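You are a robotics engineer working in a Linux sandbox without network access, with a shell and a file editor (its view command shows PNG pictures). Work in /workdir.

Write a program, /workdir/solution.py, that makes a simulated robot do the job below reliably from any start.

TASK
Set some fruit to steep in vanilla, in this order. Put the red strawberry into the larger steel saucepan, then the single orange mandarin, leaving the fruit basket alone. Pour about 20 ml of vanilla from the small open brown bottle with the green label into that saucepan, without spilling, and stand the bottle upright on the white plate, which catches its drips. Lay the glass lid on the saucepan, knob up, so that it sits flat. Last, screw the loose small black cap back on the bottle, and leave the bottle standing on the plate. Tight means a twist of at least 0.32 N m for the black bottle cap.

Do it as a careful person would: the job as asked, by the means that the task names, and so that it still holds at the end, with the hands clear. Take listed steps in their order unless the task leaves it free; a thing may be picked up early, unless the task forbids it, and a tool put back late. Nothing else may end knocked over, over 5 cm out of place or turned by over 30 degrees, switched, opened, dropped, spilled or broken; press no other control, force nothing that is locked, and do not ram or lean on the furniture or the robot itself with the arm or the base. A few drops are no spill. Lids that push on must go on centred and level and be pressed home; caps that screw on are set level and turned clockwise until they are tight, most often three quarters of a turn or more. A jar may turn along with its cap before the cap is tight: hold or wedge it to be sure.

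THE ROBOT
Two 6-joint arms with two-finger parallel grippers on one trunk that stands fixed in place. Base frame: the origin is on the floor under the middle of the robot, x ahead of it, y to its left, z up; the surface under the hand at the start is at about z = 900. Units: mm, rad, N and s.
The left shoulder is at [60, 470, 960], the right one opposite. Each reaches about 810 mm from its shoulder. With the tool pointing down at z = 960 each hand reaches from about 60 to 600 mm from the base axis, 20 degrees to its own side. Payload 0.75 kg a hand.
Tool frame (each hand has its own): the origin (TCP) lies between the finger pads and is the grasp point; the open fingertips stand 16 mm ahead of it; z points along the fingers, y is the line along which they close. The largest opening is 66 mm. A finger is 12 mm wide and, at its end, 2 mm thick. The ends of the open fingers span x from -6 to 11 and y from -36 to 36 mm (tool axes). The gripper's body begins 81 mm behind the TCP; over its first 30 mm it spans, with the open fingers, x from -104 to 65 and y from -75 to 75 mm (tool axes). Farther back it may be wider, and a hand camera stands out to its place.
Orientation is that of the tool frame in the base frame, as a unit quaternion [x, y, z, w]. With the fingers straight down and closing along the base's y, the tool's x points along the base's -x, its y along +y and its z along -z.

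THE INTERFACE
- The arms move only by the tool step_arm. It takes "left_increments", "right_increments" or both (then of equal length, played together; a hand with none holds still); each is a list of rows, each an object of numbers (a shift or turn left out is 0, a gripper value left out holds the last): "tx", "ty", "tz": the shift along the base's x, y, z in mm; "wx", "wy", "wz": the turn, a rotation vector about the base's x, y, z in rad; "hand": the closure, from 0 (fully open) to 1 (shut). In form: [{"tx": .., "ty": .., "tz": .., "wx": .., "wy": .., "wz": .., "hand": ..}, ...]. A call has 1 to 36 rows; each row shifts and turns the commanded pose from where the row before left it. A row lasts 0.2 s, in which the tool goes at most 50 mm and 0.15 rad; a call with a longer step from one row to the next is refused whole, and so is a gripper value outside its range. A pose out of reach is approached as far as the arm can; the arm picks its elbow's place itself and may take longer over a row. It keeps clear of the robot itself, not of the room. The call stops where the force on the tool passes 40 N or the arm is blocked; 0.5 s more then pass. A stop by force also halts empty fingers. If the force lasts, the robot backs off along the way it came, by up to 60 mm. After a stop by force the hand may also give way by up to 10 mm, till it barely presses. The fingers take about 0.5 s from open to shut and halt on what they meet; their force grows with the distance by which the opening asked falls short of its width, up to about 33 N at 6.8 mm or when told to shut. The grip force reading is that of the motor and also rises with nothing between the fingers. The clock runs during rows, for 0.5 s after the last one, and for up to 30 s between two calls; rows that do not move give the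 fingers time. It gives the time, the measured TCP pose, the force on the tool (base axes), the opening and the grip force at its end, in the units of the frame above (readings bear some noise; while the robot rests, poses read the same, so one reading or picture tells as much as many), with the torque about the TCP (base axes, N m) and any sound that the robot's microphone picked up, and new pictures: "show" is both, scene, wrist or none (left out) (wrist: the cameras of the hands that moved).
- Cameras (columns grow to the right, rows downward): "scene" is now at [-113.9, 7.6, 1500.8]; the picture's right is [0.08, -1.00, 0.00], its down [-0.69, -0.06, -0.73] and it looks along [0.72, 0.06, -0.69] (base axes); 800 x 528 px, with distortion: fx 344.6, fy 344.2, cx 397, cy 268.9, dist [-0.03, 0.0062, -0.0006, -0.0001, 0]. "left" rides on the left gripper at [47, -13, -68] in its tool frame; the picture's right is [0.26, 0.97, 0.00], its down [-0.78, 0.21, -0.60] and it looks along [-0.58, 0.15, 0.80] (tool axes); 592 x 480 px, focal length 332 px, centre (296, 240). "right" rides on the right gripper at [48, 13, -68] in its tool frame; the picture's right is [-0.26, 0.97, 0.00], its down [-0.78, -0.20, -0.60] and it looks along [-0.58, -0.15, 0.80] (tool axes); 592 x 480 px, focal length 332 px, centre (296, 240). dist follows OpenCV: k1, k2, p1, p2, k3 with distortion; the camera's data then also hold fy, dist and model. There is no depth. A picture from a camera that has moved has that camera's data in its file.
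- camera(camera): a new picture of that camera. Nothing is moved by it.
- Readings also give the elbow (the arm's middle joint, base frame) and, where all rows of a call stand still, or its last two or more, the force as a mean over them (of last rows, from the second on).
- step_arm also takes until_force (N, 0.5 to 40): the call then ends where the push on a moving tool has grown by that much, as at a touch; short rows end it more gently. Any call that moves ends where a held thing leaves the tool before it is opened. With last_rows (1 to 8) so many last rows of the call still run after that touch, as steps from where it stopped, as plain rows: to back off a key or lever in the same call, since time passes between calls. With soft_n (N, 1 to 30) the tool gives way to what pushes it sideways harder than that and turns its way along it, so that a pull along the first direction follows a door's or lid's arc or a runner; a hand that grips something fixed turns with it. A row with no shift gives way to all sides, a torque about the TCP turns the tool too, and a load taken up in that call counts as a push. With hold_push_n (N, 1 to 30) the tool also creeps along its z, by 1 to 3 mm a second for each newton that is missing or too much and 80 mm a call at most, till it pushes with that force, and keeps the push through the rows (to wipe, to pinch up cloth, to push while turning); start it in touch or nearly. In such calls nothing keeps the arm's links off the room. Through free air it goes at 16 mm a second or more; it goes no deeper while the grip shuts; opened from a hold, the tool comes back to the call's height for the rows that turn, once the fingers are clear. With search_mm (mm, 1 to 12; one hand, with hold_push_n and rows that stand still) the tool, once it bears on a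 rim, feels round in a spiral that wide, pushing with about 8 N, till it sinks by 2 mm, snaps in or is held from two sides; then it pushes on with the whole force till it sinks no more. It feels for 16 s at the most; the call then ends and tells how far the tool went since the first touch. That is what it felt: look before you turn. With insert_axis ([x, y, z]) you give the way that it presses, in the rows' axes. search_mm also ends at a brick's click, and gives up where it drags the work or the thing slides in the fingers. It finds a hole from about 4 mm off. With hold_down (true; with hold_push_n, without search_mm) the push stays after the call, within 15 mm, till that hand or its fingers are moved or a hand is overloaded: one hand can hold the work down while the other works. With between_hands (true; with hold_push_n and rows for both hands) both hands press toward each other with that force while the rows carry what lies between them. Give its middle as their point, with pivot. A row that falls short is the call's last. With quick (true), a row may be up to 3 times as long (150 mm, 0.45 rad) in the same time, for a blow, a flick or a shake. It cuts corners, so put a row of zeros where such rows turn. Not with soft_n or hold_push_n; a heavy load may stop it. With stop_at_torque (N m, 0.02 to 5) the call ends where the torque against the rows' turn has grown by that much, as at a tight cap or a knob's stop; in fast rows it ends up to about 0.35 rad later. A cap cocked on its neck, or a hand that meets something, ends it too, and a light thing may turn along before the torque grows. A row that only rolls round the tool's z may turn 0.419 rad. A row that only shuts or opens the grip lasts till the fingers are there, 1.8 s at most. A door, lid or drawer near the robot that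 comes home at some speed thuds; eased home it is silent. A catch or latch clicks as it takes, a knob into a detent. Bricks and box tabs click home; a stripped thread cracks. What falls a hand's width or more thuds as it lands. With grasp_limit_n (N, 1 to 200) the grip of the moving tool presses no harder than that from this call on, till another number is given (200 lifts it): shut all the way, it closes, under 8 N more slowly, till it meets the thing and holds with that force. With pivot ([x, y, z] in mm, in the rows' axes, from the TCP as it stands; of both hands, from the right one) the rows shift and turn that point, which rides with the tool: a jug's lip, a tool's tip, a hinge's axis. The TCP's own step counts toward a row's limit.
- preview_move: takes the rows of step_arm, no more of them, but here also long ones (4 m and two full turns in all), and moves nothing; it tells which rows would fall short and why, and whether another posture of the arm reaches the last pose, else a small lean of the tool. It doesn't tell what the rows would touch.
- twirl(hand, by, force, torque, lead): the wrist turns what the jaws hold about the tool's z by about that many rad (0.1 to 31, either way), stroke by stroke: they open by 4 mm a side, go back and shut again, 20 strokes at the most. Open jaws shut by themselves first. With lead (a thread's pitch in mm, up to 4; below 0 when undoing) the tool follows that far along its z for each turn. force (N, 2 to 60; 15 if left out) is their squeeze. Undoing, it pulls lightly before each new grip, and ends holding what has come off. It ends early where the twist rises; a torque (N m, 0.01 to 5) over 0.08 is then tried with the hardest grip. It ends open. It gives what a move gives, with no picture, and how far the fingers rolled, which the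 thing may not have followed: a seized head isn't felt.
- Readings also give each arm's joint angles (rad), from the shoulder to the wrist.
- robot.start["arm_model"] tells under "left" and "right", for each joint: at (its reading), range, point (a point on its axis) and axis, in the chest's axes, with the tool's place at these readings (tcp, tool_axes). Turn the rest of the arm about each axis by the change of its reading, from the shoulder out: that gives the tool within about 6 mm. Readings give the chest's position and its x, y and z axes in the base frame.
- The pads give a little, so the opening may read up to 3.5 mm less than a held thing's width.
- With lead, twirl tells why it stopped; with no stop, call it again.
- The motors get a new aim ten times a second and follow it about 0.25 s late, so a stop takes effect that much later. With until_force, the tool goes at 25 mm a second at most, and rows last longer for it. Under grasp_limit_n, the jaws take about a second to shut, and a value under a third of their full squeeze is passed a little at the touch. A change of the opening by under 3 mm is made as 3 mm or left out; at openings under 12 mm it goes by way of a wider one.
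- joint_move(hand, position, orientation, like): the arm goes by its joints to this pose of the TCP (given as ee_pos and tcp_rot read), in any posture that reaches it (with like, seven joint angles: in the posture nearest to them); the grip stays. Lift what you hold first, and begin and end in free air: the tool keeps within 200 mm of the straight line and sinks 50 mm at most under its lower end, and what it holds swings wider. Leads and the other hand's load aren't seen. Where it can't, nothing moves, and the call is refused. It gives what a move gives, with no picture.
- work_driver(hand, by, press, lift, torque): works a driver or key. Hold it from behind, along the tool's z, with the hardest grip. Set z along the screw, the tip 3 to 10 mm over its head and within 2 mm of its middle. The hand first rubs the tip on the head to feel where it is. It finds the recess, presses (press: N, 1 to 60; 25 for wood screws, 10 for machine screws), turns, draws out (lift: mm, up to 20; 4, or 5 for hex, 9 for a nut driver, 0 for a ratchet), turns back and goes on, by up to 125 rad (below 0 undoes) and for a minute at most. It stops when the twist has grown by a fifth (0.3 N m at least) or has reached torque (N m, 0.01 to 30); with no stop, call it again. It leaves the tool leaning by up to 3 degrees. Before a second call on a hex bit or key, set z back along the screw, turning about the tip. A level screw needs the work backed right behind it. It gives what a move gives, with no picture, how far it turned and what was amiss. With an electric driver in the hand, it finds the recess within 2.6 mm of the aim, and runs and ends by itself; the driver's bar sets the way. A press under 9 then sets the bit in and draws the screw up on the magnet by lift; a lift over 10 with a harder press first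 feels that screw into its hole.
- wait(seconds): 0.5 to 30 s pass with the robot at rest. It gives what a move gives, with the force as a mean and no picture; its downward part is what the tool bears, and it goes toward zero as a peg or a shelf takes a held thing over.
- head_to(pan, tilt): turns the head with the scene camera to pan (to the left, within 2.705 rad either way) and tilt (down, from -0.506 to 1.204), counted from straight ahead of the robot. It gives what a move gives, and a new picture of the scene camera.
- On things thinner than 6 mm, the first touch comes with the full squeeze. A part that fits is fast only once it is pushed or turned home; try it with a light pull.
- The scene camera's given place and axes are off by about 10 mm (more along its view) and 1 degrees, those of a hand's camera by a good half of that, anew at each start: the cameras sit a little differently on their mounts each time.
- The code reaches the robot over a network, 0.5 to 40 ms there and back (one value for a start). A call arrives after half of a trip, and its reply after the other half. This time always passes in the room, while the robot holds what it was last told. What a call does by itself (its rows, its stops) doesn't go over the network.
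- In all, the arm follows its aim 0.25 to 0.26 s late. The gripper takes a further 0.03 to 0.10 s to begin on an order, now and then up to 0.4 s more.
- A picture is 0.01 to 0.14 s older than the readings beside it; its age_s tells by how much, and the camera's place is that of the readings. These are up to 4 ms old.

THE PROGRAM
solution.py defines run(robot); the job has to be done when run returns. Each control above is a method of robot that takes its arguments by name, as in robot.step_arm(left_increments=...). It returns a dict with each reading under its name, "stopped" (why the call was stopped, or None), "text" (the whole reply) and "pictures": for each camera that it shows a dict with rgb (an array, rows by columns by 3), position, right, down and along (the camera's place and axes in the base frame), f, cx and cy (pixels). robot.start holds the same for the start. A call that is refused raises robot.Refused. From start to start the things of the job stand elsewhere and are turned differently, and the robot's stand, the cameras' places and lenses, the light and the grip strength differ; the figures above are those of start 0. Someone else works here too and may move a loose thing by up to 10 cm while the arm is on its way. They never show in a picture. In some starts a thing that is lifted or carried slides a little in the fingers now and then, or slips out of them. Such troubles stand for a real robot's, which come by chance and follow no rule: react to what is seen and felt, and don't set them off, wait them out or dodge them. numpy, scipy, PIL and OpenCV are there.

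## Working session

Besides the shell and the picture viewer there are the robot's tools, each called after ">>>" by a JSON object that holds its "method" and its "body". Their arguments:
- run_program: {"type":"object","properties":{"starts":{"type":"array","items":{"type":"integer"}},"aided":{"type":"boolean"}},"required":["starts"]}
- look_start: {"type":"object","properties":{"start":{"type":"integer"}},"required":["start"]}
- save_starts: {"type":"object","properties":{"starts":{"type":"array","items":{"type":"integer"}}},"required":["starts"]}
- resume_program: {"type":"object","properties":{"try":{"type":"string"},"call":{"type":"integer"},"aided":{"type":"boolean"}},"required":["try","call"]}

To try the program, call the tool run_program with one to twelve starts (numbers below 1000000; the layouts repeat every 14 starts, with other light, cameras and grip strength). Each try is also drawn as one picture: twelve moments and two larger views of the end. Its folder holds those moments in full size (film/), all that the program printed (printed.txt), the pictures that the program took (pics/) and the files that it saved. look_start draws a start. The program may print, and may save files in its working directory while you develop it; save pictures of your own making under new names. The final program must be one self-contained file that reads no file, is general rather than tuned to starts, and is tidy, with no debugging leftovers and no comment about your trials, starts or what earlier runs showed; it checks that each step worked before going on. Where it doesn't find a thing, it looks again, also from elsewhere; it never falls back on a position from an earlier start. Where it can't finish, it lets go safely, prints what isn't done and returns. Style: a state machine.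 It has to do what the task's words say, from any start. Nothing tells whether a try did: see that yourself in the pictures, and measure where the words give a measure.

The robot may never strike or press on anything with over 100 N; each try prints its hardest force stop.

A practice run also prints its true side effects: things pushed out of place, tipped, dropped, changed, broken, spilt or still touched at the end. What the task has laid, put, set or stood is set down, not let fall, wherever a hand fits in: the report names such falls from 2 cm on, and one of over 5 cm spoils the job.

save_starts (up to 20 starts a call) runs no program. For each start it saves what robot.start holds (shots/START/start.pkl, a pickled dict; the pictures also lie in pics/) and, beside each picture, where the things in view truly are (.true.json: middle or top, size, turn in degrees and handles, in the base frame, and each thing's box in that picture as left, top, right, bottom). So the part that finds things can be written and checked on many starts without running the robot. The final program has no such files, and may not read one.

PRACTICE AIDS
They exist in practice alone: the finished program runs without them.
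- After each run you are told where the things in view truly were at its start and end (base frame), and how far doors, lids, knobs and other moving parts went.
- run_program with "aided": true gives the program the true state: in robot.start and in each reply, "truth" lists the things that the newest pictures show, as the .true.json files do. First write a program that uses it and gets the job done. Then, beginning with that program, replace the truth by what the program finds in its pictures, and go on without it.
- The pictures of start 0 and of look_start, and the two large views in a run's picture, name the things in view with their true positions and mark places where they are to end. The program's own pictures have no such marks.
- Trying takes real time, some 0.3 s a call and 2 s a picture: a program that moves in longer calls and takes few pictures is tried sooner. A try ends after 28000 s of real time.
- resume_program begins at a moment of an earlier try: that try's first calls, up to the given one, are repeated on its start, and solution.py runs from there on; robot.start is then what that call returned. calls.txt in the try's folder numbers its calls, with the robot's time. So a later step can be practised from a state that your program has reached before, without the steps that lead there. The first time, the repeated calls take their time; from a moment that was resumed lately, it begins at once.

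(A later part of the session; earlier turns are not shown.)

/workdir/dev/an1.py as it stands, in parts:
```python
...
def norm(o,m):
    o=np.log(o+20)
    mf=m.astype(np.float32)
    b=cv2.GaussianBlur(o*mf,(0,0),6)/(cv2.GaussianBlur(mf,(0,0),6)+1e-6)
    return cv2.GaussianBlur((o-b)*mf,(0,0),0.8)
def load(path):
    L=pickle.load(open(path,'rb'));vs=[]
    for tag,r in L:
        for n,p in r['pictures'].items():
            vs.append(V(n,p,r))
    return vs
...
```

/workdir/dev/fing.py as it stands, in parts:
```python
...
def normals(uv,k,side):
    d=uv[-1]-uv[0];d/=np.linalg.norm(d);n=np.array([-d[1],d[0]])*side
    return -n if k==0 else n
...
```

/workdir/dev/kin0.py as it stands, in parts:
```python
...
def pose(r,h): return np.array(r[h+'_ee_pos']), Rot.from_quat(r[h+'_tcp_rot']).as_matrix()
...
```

View /tmp/a.png

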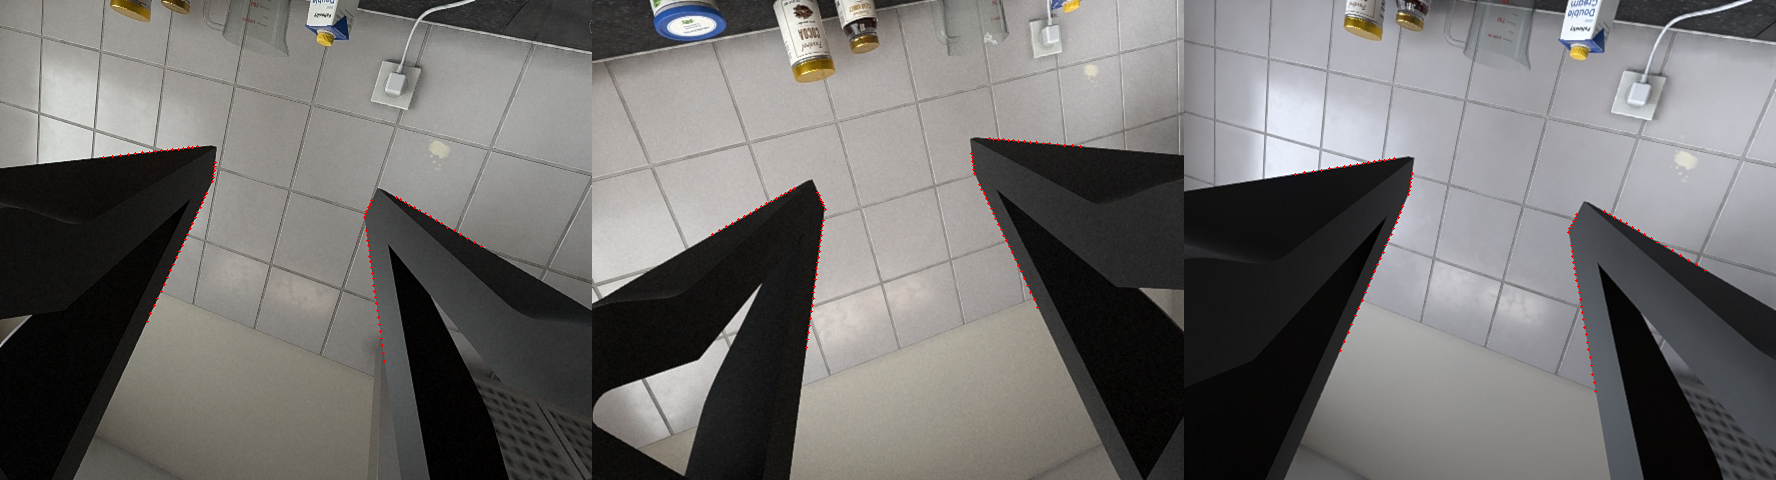

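```bash
cd /workdir/dev
mkdir -p parts; cat > parts/10_geometry.py <<'EOF'
import cv2
import numpy as np
from scipy.ndimage import map_coordinates
from scipy.optimize import least_squares
from scipy.spatial import cKDTree
from scipy.spatial.transform import Rotation

# ----------------------------------------------------------------------------------------------
# Geometry and kinematics (mm, rad)
# ----------------------------------------------------------------------------------------------

HANDS = ("right", "left")
INWARD = {"right": 1.0, "left": -1.0}
OTHER = {"right": "left", "left": "right"}
SHOULDER = {"right": np.array([60.0, -470.0, 960.0]), "left": np.array([60.0, 470.0, 960.0])}
UPPER_ARM, FOREARM, HAND_LENGTH, UPPER_BEND = 305.9, 300.0, 199.7, 0.1965
JOINT_LOW = np.array([-3.0, -1.75, 0.42, -3.0, -1.78, -3.02])
JOINT_HIGH = np.array([3.0, 1.17, 3.0, 3.0, 2.16, 3.02])
MAX_OPENING = 66.0
COUNTER = 900.0
UP = np.array([0.0, 0.0, 1.0])


class Trouble(Exception):
    """A step did not work."""


def unit(v):
    return v / np.linalg.norm(v, axis=-1, keepdims=True)


def rot(vector):
    return Rotation.from_rotvec(vector).as_matrix()


def rotvec(matrix):
    return Rotation.from_matrix(matrix).as_rotvec()


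def rot_y(a):
    return np.array([[np.cos(a), 0, np.sin(a)], [0, 1, 0], [-np.sin(a), 0, np.cos(a)]])


def rot_z(a):
    return np.array([[np.cos(a), -np.sin(a), 0], [np.sin(a), np.cos(a), 0], [0, 0, 1]])


def heading(a):
    return np.array([np.cos(a), np.sin(a), 0.0])


def at_height(point, z):
    return np.array([point[0], point[1], z], float)


def flat_distance(a, b):
    return np.linalg.norm(np.asarray(a)[..., :2] - np.asarray(b)[..., :2], axis=-1)


def angle_between(a, b):
    return np.arccos(np.clip(unit(a) @ unit(b), -1, 1))


class Pose:
    """A rigid transform: position p and axes R."""

    def __init__(self, p=(0.0, 0.0, 0.0), R=np.eye(3)):
        self.p, self.R = np.array(p, float), np.array(R, float)

    def __matmul__(self, other):
        return Pose(self.p + self.R @ other.p, self.R @ other.R)

    def inverse(self):
        return Pose(-self.R.T @ self.p, self.R.T)

    def place(self, points):
        return np.asarray(points, float) @ self.R.T + self.p

    def local(self, points):
        return (np.asarray(points, float) - self.p) @ self.R

    def shifted(self, offset):
        return Pose(self.p + offset, self.R)

    def nudged(self, step):
        """Shifted by step[:3] and turned about its own origin by step[3:]."""
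        return Pose(self.p + step[:3], rot(step[3:]) @ self.R)

    def turned(self, vector, pivot):
        return Pose(pivot + rot(vector) @ (self.p - pivot), rot(vector) @ self.R)

    def step_to(self, other):
        return np.r_[other.p - self.p, rotvec(other.R @ self.R.T)]


def tool_axes(yaw, tilt, roll=0.0):
    """Fingers down, leaning forward by tilt toward the heading yaw, rolled about themselves."""
    return rot_z(yaw) @ rot_y(np.pi - tilt) @ rot_z(roll)


def bearing(hand, point):
    """The heading from a shoulder to a point."""
    return np.arctan2(point[1] - SHOULDER[hand][1], point[0] - SHOULDER[hand][0])


def polar_pose(hand, yaw, radius, z, tilt, roll=0.0):
    return Pose(at_height(SHOULDER[hand] + radius * heading(yaw), z), tool_axes(yaw, tilt, roll))


def arm_chain(hand, q):
    """Elbow, wrist and tool pose at the joint angles q."""
    elbow = SHOULDER[hand] + UPPER_ARM * (rot_z(q[0]) @ rot_y(q[1] + UPPER_BEND))[:, 2]
    forearm = rot_z(q[0]) @ rot_y(q[1] + q[2])
    wrist = elbow + FOREARM * forearm[:, 2]
    axes = forearm @ rot_z(q[3]) @ rot_y(q[4]) @ rot_z(q[5])
    return elbow, wrist, Pose(wrist + HAND_LENGTH * axes[:, 2], axes)


def forward(hand, q):
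    return arm_chain(hand, q)[2]


def inverse(hand, pose, slack=0.0):
    """Joint angles (elbow up, wrist bent down) for a tool pose, or None beyond the limits."""
    wrist = pose.p - HAND_LENGTH * pose.R[:, 2] - SHOULDER[hand]
    span = np.linalg.norm(wrist)
    if not 100 < span < UPPER_ARM + FOREARM:
        return None
    yaw = np.arctan2(wrist[1], wrist[0])
    lean = np.arctan2(np.hypot(wrist[0], wrist[1]), wrist[2])
    upper = lean - np.arccos((UPPER_ARM**2 + span**2 - FOREARM**2) / (2 * UPPER_ARM * span))
    fore = lean + np.arccos((FOREARM**2 + span**2 - UPPER_ARM**2) / (2 * FOREARM * span))
    W = (rot_z(yaw) @ rot_y(fore)).T @ pose.R
    q = np.array([yaw, upper - UPPER_BEND, fore - upper + UPPER_BEND, np.arctan2(W[1, 2], W[0, 2]),
                  np.arccos(np.clip(W[2, 2], -1, 1)), np.arctan2(W[2, 1], -W[2, 0])])
    margin = slack * np.array([0.03, 0.03, 0.15, 0.03, 0.03, 0.03])
    return q if np.all((q > JOINT_LOW - margin) & (q < JOINT_HIGH + margin)) else None


def read_joints(reply, hand):
    q = np.array(reply[hand + "_joint angles"], float)[[0, 1, 3, 4, 5, 6]]
    return q * np.where([1, 0, 0, 1, 0, 1], INWARD[hand], 1.0)


EOF
cat > parts/20_pictures.py <<'EOF'
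# ----------------------------------------------------------------------------------------------
# Pictures, and where the hand cameras sit on the hands
# ----------------------------------------------------------------------------------------------

NOMINAL_MOUNT = {
    hand: Pose([47.7, 12.65 * s, -67.7], Rotation.from_matrix(np.transpose(
        [[-0.2557 * s, 0.9668, 0.0], [-0.7755, -0.2052 * s, -0.5971], [-0.5772, -0.1526 * s, 0.8022]]
    )).as_matrix()) for hand, s in INWARD.items()}

# The three outline edges of a finger that its camera sees: back, inner side and tip (tool frame,
# y counted from the half opening), with the number of points probed on each.
FINGER_EDGES = ((np.array([[10.22, 4.09, 11.0], [15.26, 14.95, -14.0]]), 16),
                (np.array([[-2.27, 0.43, 11.0], [-14.95, 3.95, -24.0]]), 22),
                (np.array([[5.0, -0.03, 15.92], [-1.0, -0.03, 15.58]]), 6))
FINGER_CORNERS = np.array([[9.3, 0, 16], [9.3, 2.5, 16], [-0.7, 0, 15.6], [-0.7, 2.5, 15.6],
                           [19, 6, -38], [19, 24, -38], [-22, 5, -42], [-22, 26, -42],
                           [28, 6, -50], [28, 27, -50], [-30, 8, -62], [-30, 28, -62]])


def sample(image, uv):
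    return map_coordinates(image, [uv[..., 1], uv[..., 0]], order=1, mode="nearest")


class Picture:
    """An undistorted picture with the pose of its camera."""

    def __init__(self, data, hand=None, opening=MAX_OPENING):
        self.hand, self.opening = hand, opening
        self.f, self.centre = float(data["f"]), np.array([data["cx"], data["cy"]], float)
        self.K = np.array([[self.f, 0, data["cx"]], [0, self.f, data["cy"]], [0, 0, 1.0]])
        self.rgb = np.ascontiguousarray(data["rgb"], np.uint8)
        if "dist" in data:
            lens = self.K.copy()
            lens[1, 1] = data.get("fy", self.f)
            self.rgb = cv2.undistort(self.rgb, lens, np.array(data["dist"], float), None, self.K)
        self.grey = cv2.cvtColor(self.rgb, cv2.COLOR_RGB2GRAY).astype(np.float32)
        axes = np.stack([data["right"], data["down"], data["along"]], 1)
        self.pose = Pose(data["position"], Rotation.from_matrix(axes).as_matrix())
        self.clear = np.ones(self.grey.shape, bool)
        self.located = False

    def project(self, points, pose=None):
        seen = (pose or self.pose).local(points)
        return seen[..., :2] / np.maximum(seen[..., 2:], 1e-3) * self.f + self.centre

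    def rays(self, uv):
        flat = (np.asarray(uv, float) - self.centre) / self.f
        return np.concatenate([flat, np.ones_like(flat[..., :1])], -1) @ self.pose.R.T

    def on_level(self, uv, z=COUNTER):
        rays = self.rays(uv)
        return self.pose.p + rays * (z - self.pose.p[2]) / np.minimum(rays[..., 2:], -1e-3)

    def shows(self, uv, border=2):
        """Which pixel positions lie in the picture and are not behind a finger."""
        height, width = self.grey.shape
        inside = np.all((uv >= border) & (uv <= np.array([width, height]) - 1 - border), -1)
        at = np.where(inside[..., None], np.round(uv), 0).astype(int)
        return inside & self.clear[at[..., 1], at[..., 0]]

    def mask_fingers(self, mount):
        mask = np.zeros(self.grey.shape, np.uint8)
        for side in (-1, 1):
            corners = (FINGER_CORNERS + [0, self.opening / 2, 0]) * [1, side, 1]
            uv = np.clip(self.project(corners, mount), -4000, 4000).astype(np.int32)
            for part in (uv[:8], uv[4:]):
                cv2.fillConvexPoly(mask, cv2.convexHull(part), 1)
        self.clear = cv2.dilate(mask, np.ones((7, 7), np.uint8)) == 0

    def from_above(self, image, z, low, size, pitch):
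        """The image as seen on the level z: columns along x, rows along y, from the corner low."""
        level = np.array([[pitch, 0, low[0]], [0, pitch, low[1]], [0, 0, z]], float)
        level[:, 2] -= self.pose.p
        return cv2.warpPerspective(image, self.K @ self.pose.R.T @ level, tuple(int(n) for n in size),
                                   flags=cv2.INTER_LINEAR | cv2.WARP_INVERSE_MAP)


def strongest_edges(image, uv, normals, reach):
    """Along each normal: the offset of the steepest rise of the image, and its slope."""
    steps = np.arange(-reach, reach + 0.01, 0.25)
    slope = 4 * np.gradient(sample(image, uv[:, None] + steps[:, None] * normals[:, None]), axis=1)
    peak = slope.max(1)
    near = np.abs(steps - steps[slope.argmax(1)][:, None]) < 2
    weight = np.clip(slope - 0.5 * peak[:, None], 0, None) * near
    return (weight * steps).sum(1) / (weight.sum(1) + 1e-9), peak


def calibrate_mount(hand, pictures):
    """The camera's pose in the tool frame, from the outlines of the fingers against the wall."""
    nominal = NOMINAL_MOUNT[hand]
    edges = []
    for picture in pictures:
        smooth = cv2.GaussianBlur(picture.grey, (0, 0), 0.7)
        slopes = np.gradient(cv2.GaussianBlur(np.log(smooth + 25), (0, 0), 3))
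        for side in (-1, 1):
            for index, (ends, count) in enumerate(FINGER_EDGES):
                points = np.linspace(*(ends + [0, picture.opening / 2, 0]) * [1, side, 1], count)
                along = unit(np.diff(picture.project(points[[0, -1]], nominal), axis=0)[0])
                normal = np.array([-along[1], along[0]]) * side * (1 if index else -1)
                rise = np.clip(slopes[1] * normal[0] + slopes[0] * normal[1], -0.05, 0.08)
                edges.append((picture, smooth, rise, points, normal))
    grid = np.mgrid[-16:16.1:1, -16:16.1:1, -16:16.1:2].reshape(3, -1).T
    score = sum(sample(rise, picture.project(points - grid[:, None], nominal)).mean(1)
                for picture, _, rise, points, _ in edges)
    step = np.r_[grid[np.argmax(score)], 0, 0, 0]

    def misfit(x):
        gaps = []
        for picture, ends, found in seen:
            a, b = picture.project(ends, nominal.nudged(x))
            gaps.append((found - a) @ unit(b - a)[::-1].__mul__([1, -1]))
        return np.r_[np.concatenate(gaps), x[:3] / 25, x[3:] / 0.035]

    for reach in (10, 5, 3):
        seen = []
        for picture, smooth, _, points, normal in edges:
            uv = picture.project(points, nominal.nudged(step))
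            offset, slope = strongest_edges(smooth, uv, np.tile(normal, (len(uv), 1)), reach)
            good = (slope > 3) & picture.shows(uv, 8)
            seen.append((picture, points[[0, -1]], (uv + offset[:, None] * normal)[good]))
        step = least_squares(misfit, step, loss="cauchy", f_scale=reach / 6, x_scale="jac").x
    if np.sum(np.abs(misfit(step)) < 0.7) < 0.7 * sum(len(edge[3]) for edge in edges):
        raise Trouble(f"the {hand} camera does not see its fingers clearly")
    return nominal.nudged(step)


EOF
sed -i 's/gaps.append((found - a) @ unit(b - a)\[::-1\].__mul__(\[1, -1\]))/gaps.append((found - a) @ (unit(b - a)[::-1] * [1, -1]))/' parts/20_pictures.py
cat > parts/30_map.py <<'EOF'
# ----------------------------------------------------------------------------------------------
# The speckles of the counter as a map, which tells where a hand camera truly is
# ----------------------------------------------------------------------------------------------

MAP_LOW, MAP_HIGH = np.array([200.0, -800.0]), np.array([950.0, 850.0])
POSE_SPREAD = np.array([5.0, 5.0, 5.0, 0.04, 0.04, 0.04])


class Speckles:
    """Features of the counter: places, directions, descriptors and how blurred each was seen."""

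    def __init__(self, xy=np.zeros((0, 2)), angle=(), look=np.zeros((0, 128), np.float32), blur=()):
        self.xy, self.angle, self.look, self.blur = xy, np.array(angle), look, np.array(blur)

    def __getitem__(self, index):
        return Speckles(self.xy[index], self.angle[index], self.look[index], self.blur[index])

    def __add__(self, other):
        return Speckles(np.r_[self.xy, other.xy], np.r_[self.angle, other.angle],
                        np.r_[self.look, other.look], np.r_[self.blur, other.blur])

    def points(self):
        return np.c_[self.xy, np.full(len(self.xy), COUNTER)]


def pixel_footprint(picture, points):
    """How many mm of the counter one pixel covers at these points, in the worse direction."""
    offset = points - picture.pose.p
    depth = offset @ picture.pose.R[:, 2]
    size = depth / picture.f * np.linalg.norm(offset, axis=-1) / max(picture.pose.p[2] - COUNTER, 1)
    return np.where(depth > 10, size, np.inf)


def find_speckles(picture):
    """SIFT features of the picture laid flat on the counter at 1 mm a pixel."""
    grid = np.mgrid[MAP_LOW[0]:MAP_HIGH[0]:10, MAP_LOW[1]:MAP_HIGH[1]:10, COUNTER:COUNTER + 1]
    grid = grid.reshape(3, -1).T
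    grid = grid[(pixel_footprint(picture, grid) < 2.2) & picture.shows(picture.project(grid))]
    if len(grid) < 15:
        return Speckles()
    low = grid[:, :2].min(0) - 10
    size = (grid[:, :2].max(0) + 10 - low).astype(int)
    fine = picture.from_above(picture.grey, COUNTER, low - 1 / 3, 3 * size, 1 / 3)
    flat = np.log(cv2.resize(fine, tuple(size), interpolation=cv2.INTER_AREA) + 20)
    rows, columns = np.indices(flat.shape)
    points = np.stack([columns + low[0], rows + low[1], np.full(flat.shape, COUNTER)], -1)
    valid = picture.from_above(picture.clear.astype(np.float32), COUNTER, low, size, 1.0) > 0.99
    valid = (valid & (pixel_footprint(picture, points) < 2.2)).astype(np.float32)
    mean = cv2.GaussianBlur(flat * valid, (0, 0), 6) / (cv2.GaussianBlur(valid, (0, 0), 6) + 1e-6)
    detail = cv2.GaussianBlur((flat - mean) * valid, (0, 0), 0.7)
    contrast = 30 / max(1.48 * np.median(np.abs(detail[valid > 0])), 0.02)
    image = np.clip(detail * contrast + 100, 0, 255).astype(np.uint8)
    sift = cv2.SIFT_create(3500, contrastThreshold=0.025, enable_precise_upscale=True)
    keys, looks = sift.detectAndCompute(image, cv2.erode(valid.astype(np.uint8), np.ones((9, 9))))
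    if looks is None:
        return Speckles()
    found = Speckles(np.array([k.pt for k in keys]) + low, [k.angle for k in keys], looks)
    found.blur = pixel_footprint(picture, found.points())
    return found


def match_speckles(a, b, gate):
    """Index pairs of features that look alike and agree on one distortion of the counter."""
    first, second = [], []
    if len(a.xy) and len(b.xy):
        cells = np.floor(a.xy / 60).astype(int)
        for cell in np.unique(cells, axis=0):
            i = np.flatnonzero(np.all(cells == cell, 1))
            j = np.flatnonzero(np.all(np.abs(b.xy - (cell + 0.5) * 60) < 30 + gate, 1))
            if len(j) < 2:
                continue
            unlike = 2 * 512.0**2 - 2 * a.look[i] @ b.look[j].T
            unlike[np.abs((a.angle[i, None] - b.angle[j] + 180) % 360 - 180) > 25] = 1e7
            best = j[unlike.argmin(1)]
            elsewhere = flat_distance(b.xy[best, None], b.xy[j]) > 2
            good = unlike.min(1) < np.minimum(0.62 * np.where(elsewhere, unlike, 1e7).min(1), 260**2)
            first.extend(i[good])
            second.extend(best[good])
    first, second = np.array(first, int), np.array(second, int)
    if len(first) >= 12:
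        warp, agree = cv2.findHomography(a.xy[first], b.xy[second], cv2.USAC_MAGSAC, 1.0)
        if warp is not None and agree.sum() >= 12:
            return first[agree.ravel() > 0], second[agree.ravel() > 0]
    return first[:0], second[:0]


def counter_jacobian(picture, points):
    """How the counter points that pixels look at move when the camera's pose is nudged."""
    arm = points - picture.pose.p
    moves = np.zeros((len(points), 3, 6))
    moves[:, :, :3] = np.eye(3)
    moves[:, :, 3:] = np.cross(np.eye(3), arm[:, None]).transpose(0, 2, 1)
    return moves[:, :2] - (arm[:, :2] / arm[:, 2:])[:, :, None] * moves[:, 2:]


class CounterMap:
    def __init__(self, pictures):
        """Adjusts the poses of overlapping pictures till they agree on the counter."""
        guesses = [picture.pose for picture in pictures]
        for gate in (70, 6):
            found = [find_speckles(picture) for picture in pictures]
            pixels = [picture.project(own.points()) for picture, own in zip(pictures, found)]
            links = []
            for a in range(len(pictures)):
                for b in range(a):
                    i, j = match_speckles(found[a], found[b], gate)
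                    if len(i):
                        noise = 0.1 + 0.15 * np.hypot(found[a].blur[i], found[b].blur[j])
                        links.append((a, b, pixels[a][i], pixels[b][j], noise))
            self.adjust(pictures, guesses, links)
        self.speckles = Speckles()
        for index, (picture, own, uv) in enumerate(zip(pictures, found, pixels)):
            picture.located = sum(len(link[4]) for link in links if index in link[:2]) > 60
            if picture.located:
                own.xy = picture.on_level(uv)[:, :2]
                self.speckles += own

    @staticmethod
    def adjust(pictures, guesses, links):
        for tolerance in (100, 100, 20, 8, 3, 2, 2, 2):
            weight = np.tile(POSE_SPREAD**-2, len(pictures))
            normal = np.diag(weight)
            pull = weight * np.concatenate([p.pose.step_to(g) for p, g in zip(pictures, guesses)])
            for a, b, uv_a, uv_b, noise in links:
                at_a, at_b = pictures[a].on_level(uv_a), pictures[b].on_level(uv_b)
                gap = (at_b - at_a)[:, :2] / noise[:, None]
                J = np.concatenate([counter_jacobian(pictures[a], at_a),
                                    -counter_jacobian(pictures[b], at_b)], 2) / noise[:, None, None]
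                trust = 1 / (1 + (gap**2).sum(1) / tolerance**2)
                index = np.r_[6 * a:6 * a + 6, 6 * b:6 * b + 6]
                normal[np.ix_(index, index)] += np.einsum("n,nij,nik->jk", trust, J, J)
                pull[index] += np.einsum("n,nij,ni->j", trust, J, gap)
            # Shrinking the whole map would lessen every gap; only the guesses may set its scale.
            shrink = np.concatenate([np.r_[p.pose.p - COUNTER * UP, 0, 0, 0] for p in pictures])
            wanted = weight * np.concatenate([p.pose.step_to(g) for p, g in zip(pictures, guesses)])
            shrink.reshape(-1, 6)[:, :2] -= shrink.reshape(-1, 6)[:, :2].mean(0)
            pull -= weight * shrink * ((pull - wanted) @ shrink) / (shrink @ (weight * shrink))
            for picture, step in zip(pictures, np.linalg.solve(normal, pull).reshape(-1, 6)):
                picture.pose = picture.pose.nudged(step)

    def locate(self, picture):
        """Corrects the picture's guessed pose; what it shows for the first time joins the map."""
        guess = picture.pose
        own = find_speckles(picture)
        uv = picture.project(own.points())
        i, j = match_speckles(own, self.speckles, 40)
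        if not len(i):
            return
        noise = 0.1 + 0.15 * np.hypot(own.blur[i], self.speckles.blur[j])
        for tolerance in (100, 100, 10, 3, 2, 2):
            points = picture.on_level(uv[i])
            gap = (self.speckles.xy[j] - points[:, :2]) / noise[:, None]
            J = counter_jacobian(picture, points) / noise[:, None, None]
            trust = 1 / (1 + (gap**2).sum(1) / tolerance**2)
            normal = np.diag(POSE_SPREAD**-2) + np.einsum("n,nij,nik->jk", trust, J, J)
            pull = picture.pose.step_to(guess) / POSE_SPREAD**2 + np.einsum("n,nij,ni->j", trust, J, gap)
            picture.pose = picture.pose.nudged(np.linalg.solve(normal, pull))
        picture.spread = np.sqrt(np.diag(np.linalg.inv(normal)))
        picture.matches = len(i)
        picture.located = (np.sum(trust > 0.4) >= 12 and np.all(picture.spread < POSE_SPREAD / 5)
                           and np.all(np.abs(guess.step_to(picture.pose)) < 4 * POSE_SPREAD))
        if not picture.located:
            picture.pose = guess
        elif np.all(picture.spread < POSE_SPREAD / 40):
            own.xy = picture.on_level(uv)[:, :2]
            self.speckles += own[cKDTree(own.xy[i]).query(own.xy)[0] > 8]


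EOF
cat > lib.py <<'EOF'
import glob,pickle,time,os
_src=''.join(open(f).read() for f in sorted(glob.glob('/workdir/dev/parts/*.py')))
open('/tmp/_lib.py','w').write(_src)
exec(compile(_src,'/tmp/_lib.py','exec'))
np.set_printoptions(precision=2,suppress=True,linewidth=200)
def save(rgb,path='/tmp/a.png'): cv2.imwrite(path,np.ascontiguousarray(rgb[...,::-1]))
def tile(ims,cols,scale=1.0):
    ims=list(ims)
    while len(ims)%cols: ims.append(np.zeros_like(ims[0]))
    im=np.vstack([np.hstack(ims[k:k+cols]) for k in range(0,len(ims),cols)])
    return cv2.resize(im,None,fx=scale,fy=scale,interpolation=cv2.INTER_AREA if scale<1 else cv2.INTER_CUBIC)
EOF
cat > t1.py <<'EOF'
from lib import *
def prep(s):
    L=pickle.load(open(f'../runs/005_start{s}/log.pkl','rb'))
    mounts={}
    for h in HANDS:
        mounts[h]=calibrate_mount(h,[Picture(r['pictures'][h],h,r[h+'_gripper_width']) for t,r in L if t=='fing' and r['h']==h])
    P=[]
    for t,r in L:
        if t=='survey':
            h=r['h'];p=Picture(r['pictures'][h],h);p.q=read_joints(r,h);p.pose=forward(h,p.q)@mounts[h];p.mask_fingers(mounts[h]);P.append(p)
    m=CounterMap(P)
    truth={}
    for t,r in L:
        for th in r.get('truth',[]): truth.setdefault(th['name'],th)
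    scene=[Picture(r['pictures']['scene']) for t,r in L if t=='scene'][0]
    return dict(mounts=mounts,P=P,map=m,truth=truth,scene=scene)
if __name__=='__main__':
  A={}
  for s in (0,1,2,5,6,8,9,13):
    t=time.time();d=A[s]=prep(s)
    print('start',s,'t %.1f'%(time.time()-t),len(d['map'].speckles.xy),sum(p.located for p in d['P']))
    for h in HANDS:
        P=[p for p in d['P'] if p.hand==h]
        E=np.array([forward(h,p.q).step_to(p.pose@d['mounts'][h].inverse()) for p in P]);E[:,3:]*=57.3
        def res(x):
            e=np.array([(forward(h,p.q+x[:6])@Pose(x[9:12],rot(x[12:15]))).shifted(x[6:9]).step_to(p.pose@d['mounts'][h].inverse()) for p in P])
            return np.r_[(e/[1,1,1,.008,.008,.008]).ravel(),x[:6]/0.02,x[6:9]/3,x[9:12]/1.5,x[12:]/0.005]
        x=least_squares(res,np.zeros(15)).x;r=res(x)[:36].reshape(6,6)*[1,1,1,.46,.46,.46]
        print(' ',h[0],'maxerr',np.abs(E).max(0),'dq',np.degrees(x[:6]),'tool',x[9:12],'res',np.sqrt((r**2).mean(0)))
  pickle.dump(A,open('/tmp/survey.pkl','wb'))
EOF
python3 t1.py
```

```text
start 0 t 4.6 7664 3
  r maxerr [0.76 1.41 1.12 0.   0.   0.  ] dq [-0.02  0.21 -0.33  0.    0.11 -0.02] tool [0.56 0.02 0.17] res [0.13 0.13 0.02 0.01 0.01 0.  ]
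  l maxerr [2.65 2.12 6.38 0.34 0.35 0.58] dq [ 0.17  0.6  -0.64 -0.22  0.77  0.26] tool [-0.07  0.6  -0.99] res [1.44 1.33 1.77 0.43 0.61 0.28]
start 1 t 5.2 19843 7
  r maxerr [24.28 48.59 55.61 19.13  3.87  1.13] dq [ 0.1   3.18 -7.99  2.74  4.43  1.87] tool [19.76 -5.66  5.9 ] res [ 6.59 12.4   5.58  6.2   2.25  0.74]
  l maxerr [172.06 181.56 242.54 147.46  57.49  25.41] dq [-17.22 -28.7   40.85  65.58  11.17   7.28] tool [-63.78 -35.98 -26.72] res [ 26.41  57.08 130.46  32.96  14.52  30.83]
start 2 t 4.5 0 0
  r maxerr [0. 0. 0. 0. 0. 0.] dq [0. 0. 0. 0. 0. 0.] tool [0. 0. 0.] res [0. 0. 0. 0. 0. 0.]
  l maxerr [0. 0. 0. 0. 0. 0.] dq [0. 0. 0. 0. 0. 0.] tool [0. 0. 0.] res [0. 0. 0. 0. 0. 0.]
start 5 t 4.4 0 0
  r maxerr [0. 0. 0. 0. 0. 0.] dq [0. 0. 0. 0. 0. 0.] tool [0. 0. 0.] res [0. 0. 0. 0. 0. 0.]
  l maxerr [0. 0. 0. 0. 0. 0.] dq [0. 0. 0. 0. 0. 0.] tool [0. 0. 0.] res [0. 0. 0. 0. 0. 0.]
start 6 t 4.3 0 0
  r maxerr [0. 0. 0. 0. 0. 0.] dq [0. 0. 0. 0. 0. 0.] tool [0. 0. 0.] res [0. 0. 0. 0. 0. 0.]
  l maxerr [0. 0. 0. 0. 0. 0.] dq [0. 0. 0. 0. 0. 0.] tool [0. 0. 0.] res [0. 0. 0. 0. 0. 0.]
start 8 t 4.3 3785 2
  r maxerr [1.67 2.13 1.36 0.77 1.86 0.5 ] dq [ 0.25 -0.3   0.2  -0.14 -0.15  0.36] tool [-0.21  0.5  -0.15] res [0.44 0.96 0.67 0.2  0.58 0.2 ]
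  l maxerr [0.14 0.25 0.19 0.   0.   0.  ] dq [ 0.    0.04 -0.06 -0.    0.02  0.  ] tool [ 0.1  -0.01  0.03] res [0.02 0.02 0.   0.   0.   0.  ]
start 9 t 4.0 0 0
  r maxerr [0. 0. 0. 0. 0. 0.] dq [0. 0. 0. 0. 0. 0.] tool [0. 0. 0.] res [0. 0. 0. 0. 0. 0.]
  l maxerr [0. 0. 0. 0. 0. 0.] dq [0. 0. 0. 0. 0. 0.] tool [0. 0. 0.] res [0. 0. 0. 0. 0. 0.]
start 13 t 4.1 0 0
  r maxerr [0. 0. 0. 0. 0. 0.] dq [0. 0. 0. 0. 0. 0.] tool [0. 0. 0.] res [0. 0. 0. 0. 0. 0.]
  l maxerr [0. 0. 0. 0. 0. 0.] dq [0. 0. 0. 0. 0. 0.] tool [0. 0. 0.] res [0. 0. 0. 0. 0. 0.]
```

```bash
cd /workdir/dev; cat > t2.py <<'EOF'
from lib import *
A=pickle.load(open('/tmp/survey.pkl','rb'))
P=A[2]['P']
F=[find_speckles(p) for p in P]
print([len(f.xy) for f in F], np.linalg.norm(F[0].look,axis=1)[:5])
for a in range(12): print([len(match_speckles(F[a],F[b],70)[0]) for b in range(a)])
EOF
python3 t2.py
```

```text
[3289, 3301, 3314, 3274, 3326, 3307, 3273, 3245, 3270, 3340, 3348, 3288] [511.82 512.44 511.95 511.9  512.59]
[]
[1205]
[903, 956]
[35, 192, 380]
[163, 455, 135, 772]
[391, 157, 154, 173, 560]
[0, 0, 0, 41, 0, 0]
[0, 0, 24, 284, 187, 0, 257]
[0, 0, 225, 404, 77, 0, 137, 338]
[156, 351, 296, 705, 663, 235, 0, 83, 235]
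[0, 40, 15, 469, 578, 213, 0, 192, 98, 466]
[0, 0, 0, 87, 77, 88, 74, 23, 15, 83, 316]
```

```bash
cd /workdir/dev; python3 - <<'EOF'
p='parts/30_map.py';s=open(p).read()
a=s.index("            # Shrinking the whole");b=s.index("            for picture, step in zip(pictures, np.linalg.solve")
s=s[:a]+s[b:]
s=s.replace("""                trust = 1 / (1 + (gap**2).sum(1) / tolerance**2)
                index""","""                # Gaps count relative to the cameras' height, or the map would gain by shrinking.
                height = pictures[a].pose.p[2] + pictures[b].pose.p[2] - 2 * COUNTER
                J[:, :, [2, 8]] += gap[:, :, None] / height
                trust = 1 / (1 + (gap**2).sum(1) / tolerance**2)
                index""")
open(p,'w').write(s)
EOF
python3 t1.py
```

```text
start 0 t 6.5 38758 12
  r maxerr [1.36 4.4  5.22 1.91 1.63 0.94] dq [ 0.11  0.25  0.11 -0.75  1.33  0.73] tool [-0.64  0.05 -0.76] res [0.19 0.23 0.34 0.05 0.06 0.07]
  l maxerr [2.33 1.37 0.63 1.38 1.   1.1 ] dq [ 0.23 -0.02 -0.01 -1.13 -0.01  0.99] tool [-0.6   0.29 -0.37] res [0.18 0.14 0.26 0.11 0.05 0.04]
start 1 t 6.4 38469 12
  r maxerr [4.49 4.33 2.22 1.98 2.24 0.44] dq [ 0.84  0.45 -0.63 -2.19 -0.37  0.13] tool [-0.32  0.14 -0.23] res [0.31 0.24 0.64 0.08 0.13 0.04]
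  l maxerr [1.09 3.53 1.49 1.23 0.73 2.14] dq [ 0.35  0.46 -0.47 -0.51  0.21  2.12] tool [-0.07 -0.55 -0.16] res [0.17 0.26 0.4  0.13 0.03 0.06]
start 2 t 6.5 39576 12
  r maxerr [2.69 1.31 0.8  1.16 0.81 1.94] dq [ 0.19  0.24 -0.31 -0.26 -0.27  1.86] tool [-0.97 -0.03 -0.56] res [0.27 0.2  0.38 0.03 0.12 0.07]
  l maxerr [2.32 1.9  2.2  1.43 1.45 0.94] dq [ 0.49  0.21 -0.11 -1.22  0.26 -0.61] tool [-0.54 -0.22 -0.42] res [0.17 0.13 0.32 0.11 0.07 0.06]
start 5 t 6.5 38789 12
  r maxerr [1.7  4.5  4.17 2.18 2.66 0.92] dq [-0.26 -0.22  0.44  1.81  0.71  0.98] tool [-1.04 -0.34 -0.71] res [0.17 0.32 0.72 0.12 0.07 0.04]
  l maxerr [5.13 5.87 6.35 1.73 1.66 0.74] dq [ 0.27 -0.27  0.72 -0.02  1.27  0.97] tool [-0.78  0.33 -0.7 ] res [0.25 0.22 0.47 0.14 0.04 0.04]
start 6 t 6.5 38479 12
  r maxerr [5.77 7.41 6.09 4.48 4.   0.59] dq [-1.08 -0.3   0.87  4.32  0.53 -0.53] tool [-1.84  0.44 -0.9 ] res [0.19 0.33 0.36 0.31 0.11 0.07]
  l maxerr [5.92 9.23 7.17 1.75 3.1  0.72] dq [ 0.83 -0.66  1.29 -2.01  1.51  1.02] tool [-1.6   0.27 -0.94] res [0.3  0.38 0.24 0.09 0.07 0.06]
start 8 t 6.7 38973 12
  r maxerr [7.2  3.54 3.99 1.6  0.99 1.72] dq [ 0.46  0.35 -0.69 -0.09 -0.49  1.92] tool [-0.14 -0.08 -0.12] res [0.35 0.28 0.42 0.06 0.06 0.06]
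  l maxerr [2.44 5.71 2.35 5.77 5.53 3.28] dq [-0.68  0.42 -0.58  3.78 -0.59  3.19] tool [ 0.06 -0.68  0.08] res [0.23 0.5  0.41 0.11 0.13 0.03]
start 9 t 6.7 38776 12
  r maxerr [4.41 3.66 4.26 1.54 2.13 0.29] dq [ 0.56  0.62 -1.02 -1.74 -0.81 -0.05] tool [-0.06  0.32 -0.06] res [0.28 0.26 0.32 0.11 0.08 0.04]
  l maxerr [3.6  3.19 2.55 1.73 1.86 0.7 ] dq [-0.53  0.68 -0.88  1.88 -0.2  -0.66] tool [ 0.2   0.   -0.06] res [0.35 0.37 0.6  0.09 0.06 0.07]
start 13 t 6.8 37697 12
  r maxerr [4.69 5.1  7.54 2.04 1.8  0.3 ] dq [ 0.18  0.11 -0.69  0.57 -1.31  0.03] tool [-0.59 -0.22 -0.08] res [0.15 0.28 0.93 0.12 0.09 0.03]
  l maxerr [3.86 4.6  3.06 2.81 1.58 0.62] dq [-0.42  0.37 -0.15  2.71  0.71 -0.3 ] tool [-0.29 -0.14 -0.46] res [0.3  0.24 0.37 0.1  0.09 0.07]
```

```bash
cd /workdir/dev; python3 - <<'EOF'
p='parts/20_pictures.py';s=open(p).read()
s=s.replace("[[10.22, 4.09, 11.0], [15.26, 14.95, -14.0]]","[[9.32, 4.09, 10.5], [14.36, 14.95, -14.5]]").replace("[[-2.27, 0.43, 11.0], [-14.95, 3.95, -24.0]]","[[-3.17, 0.43, 10.5], [-15.85, 3.95, -24.5]]").replace("[[5.0, -0.03, 15.92], [-1.0, -0.03, 15.58]]","[[4.1, -0.03, 15.42], [-1.9, -0.03, 15.08]]")
s=s.replace("[[9.3, 0, 16], [9.3, 2.5, 16], [-0.7, 0, 15.6], [-0.7, 2.5, 15.6],","[[8.4, 0, 15.6], [8.4, 2.5, 15.6], [-1.6, 0, 15.1], [-1.6, 2.5, 15.1],")
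open(p,'w').write(s)
EOF
python3 t1.py >/dev/null; cat > t2.py <<'EOF'
from lib import *
A=pickle.load(open('/tmp/survey.pkl','rb'))
def circ(pics,c,r,z,pol,free,reach=(8,4,2.5)):
    x=np.array([c[0],c[1],z,r]);a=np.linspace(0,2*np.pi,120,endpoint=False);D=np.c_[np.cos(a),np.sin(a),0*a]
    for re in reach:
        obs=[]
        for p in pics:
            uv=p.project(x[:3]+x[3]*D);t=unit(np.roll(uv,-1,0)-np.roll(uv,1,0));n=t[:,::-1]*[1,-1]
            n*=np.sign(((uv-uv.mean(0))*n).sum(1))[:,None]
            off,sl=strongest_edges(pol*cv2.GaussianBlur(p.grey,(0,0),0.6),uv,n,re)
            ok=p.shows(uv,10)&(sl>8)
            if ok.sum()>20: obs.append((p,D[ok],(uv+off[:,None]*n)[ok],n[ok]))
        def f(y):
            xx=x.copy();xx[free]=y
            return np.concatenate([((p.project(xx[:3]+xx[3]*d)-q)*n).sum(1) for p,d,q,n in obs])
        x[free]=least_squares(f,x[free],loss='cauchy',f_scale=re/6).x
    e=f(x[free]);return x,len(obs),np.mean(abs(e)<0.6)
for s,d in A.items():
    T=d['truth'];pan=T['saucepan'];yaw=np.radians(pan['yaw']);pc=np.array(pan['centre'])-83*heading(yaw)
    x1=circ(d['P'],pc,89,990,-1,[0,1,2,3]);x2=circ(d['P'],T['side plate']['centre'],99,919,-1,[0,1,2,3]);x3=circ(d['P'],T['saucepan lid']['centre'],90,912,-1,[0,1,2,3])
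    x4=circ(d['P'],x3[0],80,916,1,[0,1,2,3],(5,3,2))
    print(s,'pan',x1[0]-[*pc[:2],0,0],'%.2f'%x1[2],'plate',x2[0]-[*T['side plate']['centre'][:2],0,0],'%.2f'%x2[2],'lid',x3[0]-[*T['saucepan lid']['centre'][:2],0,0],'%.2f'%x3[2],x4[0][2:])
# side views rectified on a vertical plane through a thing, from run 002/004
L=pickle.load(open('../runs/002_start0/log.pkl','rb'))+pickle.load(open('../runs/004_start0/log.pkl','rb'))
d=A[0]
def locpic(r,h):
    p=Picture(r['pictures'][h],h);p.pose=forward(h,read_joints(r,h))@d['mounts'][h];p.mask_fingers(d['mounts'][h]);d['map'].locate(p);print(h,p.located,getattr(p,'matches',0),getattr(p,'spread',np.zeros(6))*[1,1,1,57,57,57]);return p
def rect(p,origin,ex,ey,lo,hi,k=4,step=10):
    u,v=np.meshgrid(np.arange(lo[0],hi[0],1/k),np.arange(hi[1],lo[1],-1/k))
    uv=p.project(origin+u[...,None]*ex+v[...,None]*ey).astype(np.float32)
    im=cv2.remap(p.rgb,uv[...,0],uv[...,1],cv2.INTER_CUBIC);im=((im/255.)**0.6*255).astype(np.uint8)
    for a in range(lo[0],hi[0],step):
        for b in range(lo[1],hi[1],step): cv2.circle(im,((a-lo[0])*k,(hi[1]-b)*k),2 if a==0 or b==0 else 1,(255,0,0) if a%50 and b%50 else (255,255,0),-1)
    return im
side=[r for t,r in L if t=='side']
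p=locpic(side[0],'right');pb=locpic(L[8][1],'right')
def vert(p,c,lo,hi,k=4):
    c=at_height(c,900);w=unit(at_height(c-p.pose.p,0));return rect(p,c,np.cross(w,UP),UP,lo,hi,k)
T=d['truth']
lid=circ(d['P'],T['saucepan lid']['centre'],90,912,-1,[0,1,2,3])[0];pan=circ(d['P'],[610,30],89,990,-1,[0,1,2,3])[0]
ims=[vert(pb,[431,-210],(-40,-20),(40,140)),vert(p,lid,(-50,-20),(50,140)),vert(p,pan,(-100,-20),(100,140))]
save(np.hstack(ims))
ims=[]
for k,ax in ((0,0),(2,1)):
    r=side[k];p=locpic(r,'right');tl=forward('left',read_joints(r,'left')+np.radians([0.23,0,0,-1.1,0,1]))
    ims.append(rect(p,tl.p,tl.R[:,2],-tl.R[:,0] if ax==0 else tl.R[:,1],(-200,-90),(30,130),3))
save(np.hstack(ims),'/tmp/b.png')
EOF
python3 t2.py
```

```text
0 pan [ -1.4   -1.68 992.72  89.03] 0.90 plate [ -1.33  -1.39 920.34  99.92] 0.95 lid [ -0.78  -1.2  910.81  89.73] 0.85 [910.9   80.23]
1 pan [  0.72  -1.41 992.94  89.48] 0.84 plate [  0.77  -2.98 920.38 100.31] 0.95 lid [ -0.04  -1.66 910.53  90.25] 0.90 [912.46  79.87]
2 pan [ -0.78  -1.02 992.94  88.94] 0.91 plate [ -0.53  -1.93 920.47  99.85] 0.86 lid [ -1.    -1.4  910.56  89.81] 0.84 [912.81  79.43]
5 pan [ -4.21   2.04 992.44  88.82] 0.89 plate [ -3.38   0.61 920.21  99.7 ] 0.90 lid [ -4.57   0.42 910.76  89.54] 0.85 [910.12  79.77]
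6 pan [ -6.17   0.95 991.92  88.39] 0.87 plate [ -4.    -0.27 920.31  99.15] 0.93 lid [ -5.29  -1.77 910.61  89.16] 0.85 [910.94  78.14]
8 pan [  3.47   4.5  993.14  89.71] 0.90 plate [  3.27   1.31 920.66 100.46] 0.93 lid [  0.09   3.41 910.83  90.32] 0.86 [910.22  80.22]
9 pan [  4.32  -0.33 993.18  89.84] 0.79 plate [  3.08  -0.89 920.49 100.55] 0.91 lid [  2.94   0.8  910.77  90.58] 0.81 [910.9   80.62]
13 pan [  0.99   3.16 993.05  89.54] 0.84 plate [  0.55   1.26 920.56 100.44] 0.94 lid [ -0.76   2.38 910.76  90.3 ] 0.81 [910.93  78.8 ]
right True 390 [0.16 0.29 0.26 0.04 0.03 0.03]
right True 547 [0.07 0.11 0.09 0.02 0.02 0.02]
right True 390 [0.16 0.29 0.26 0.04 0.03 0.03]
right True 402 [0.16 0.3  0.25 0.04 0.03 0.03]
```

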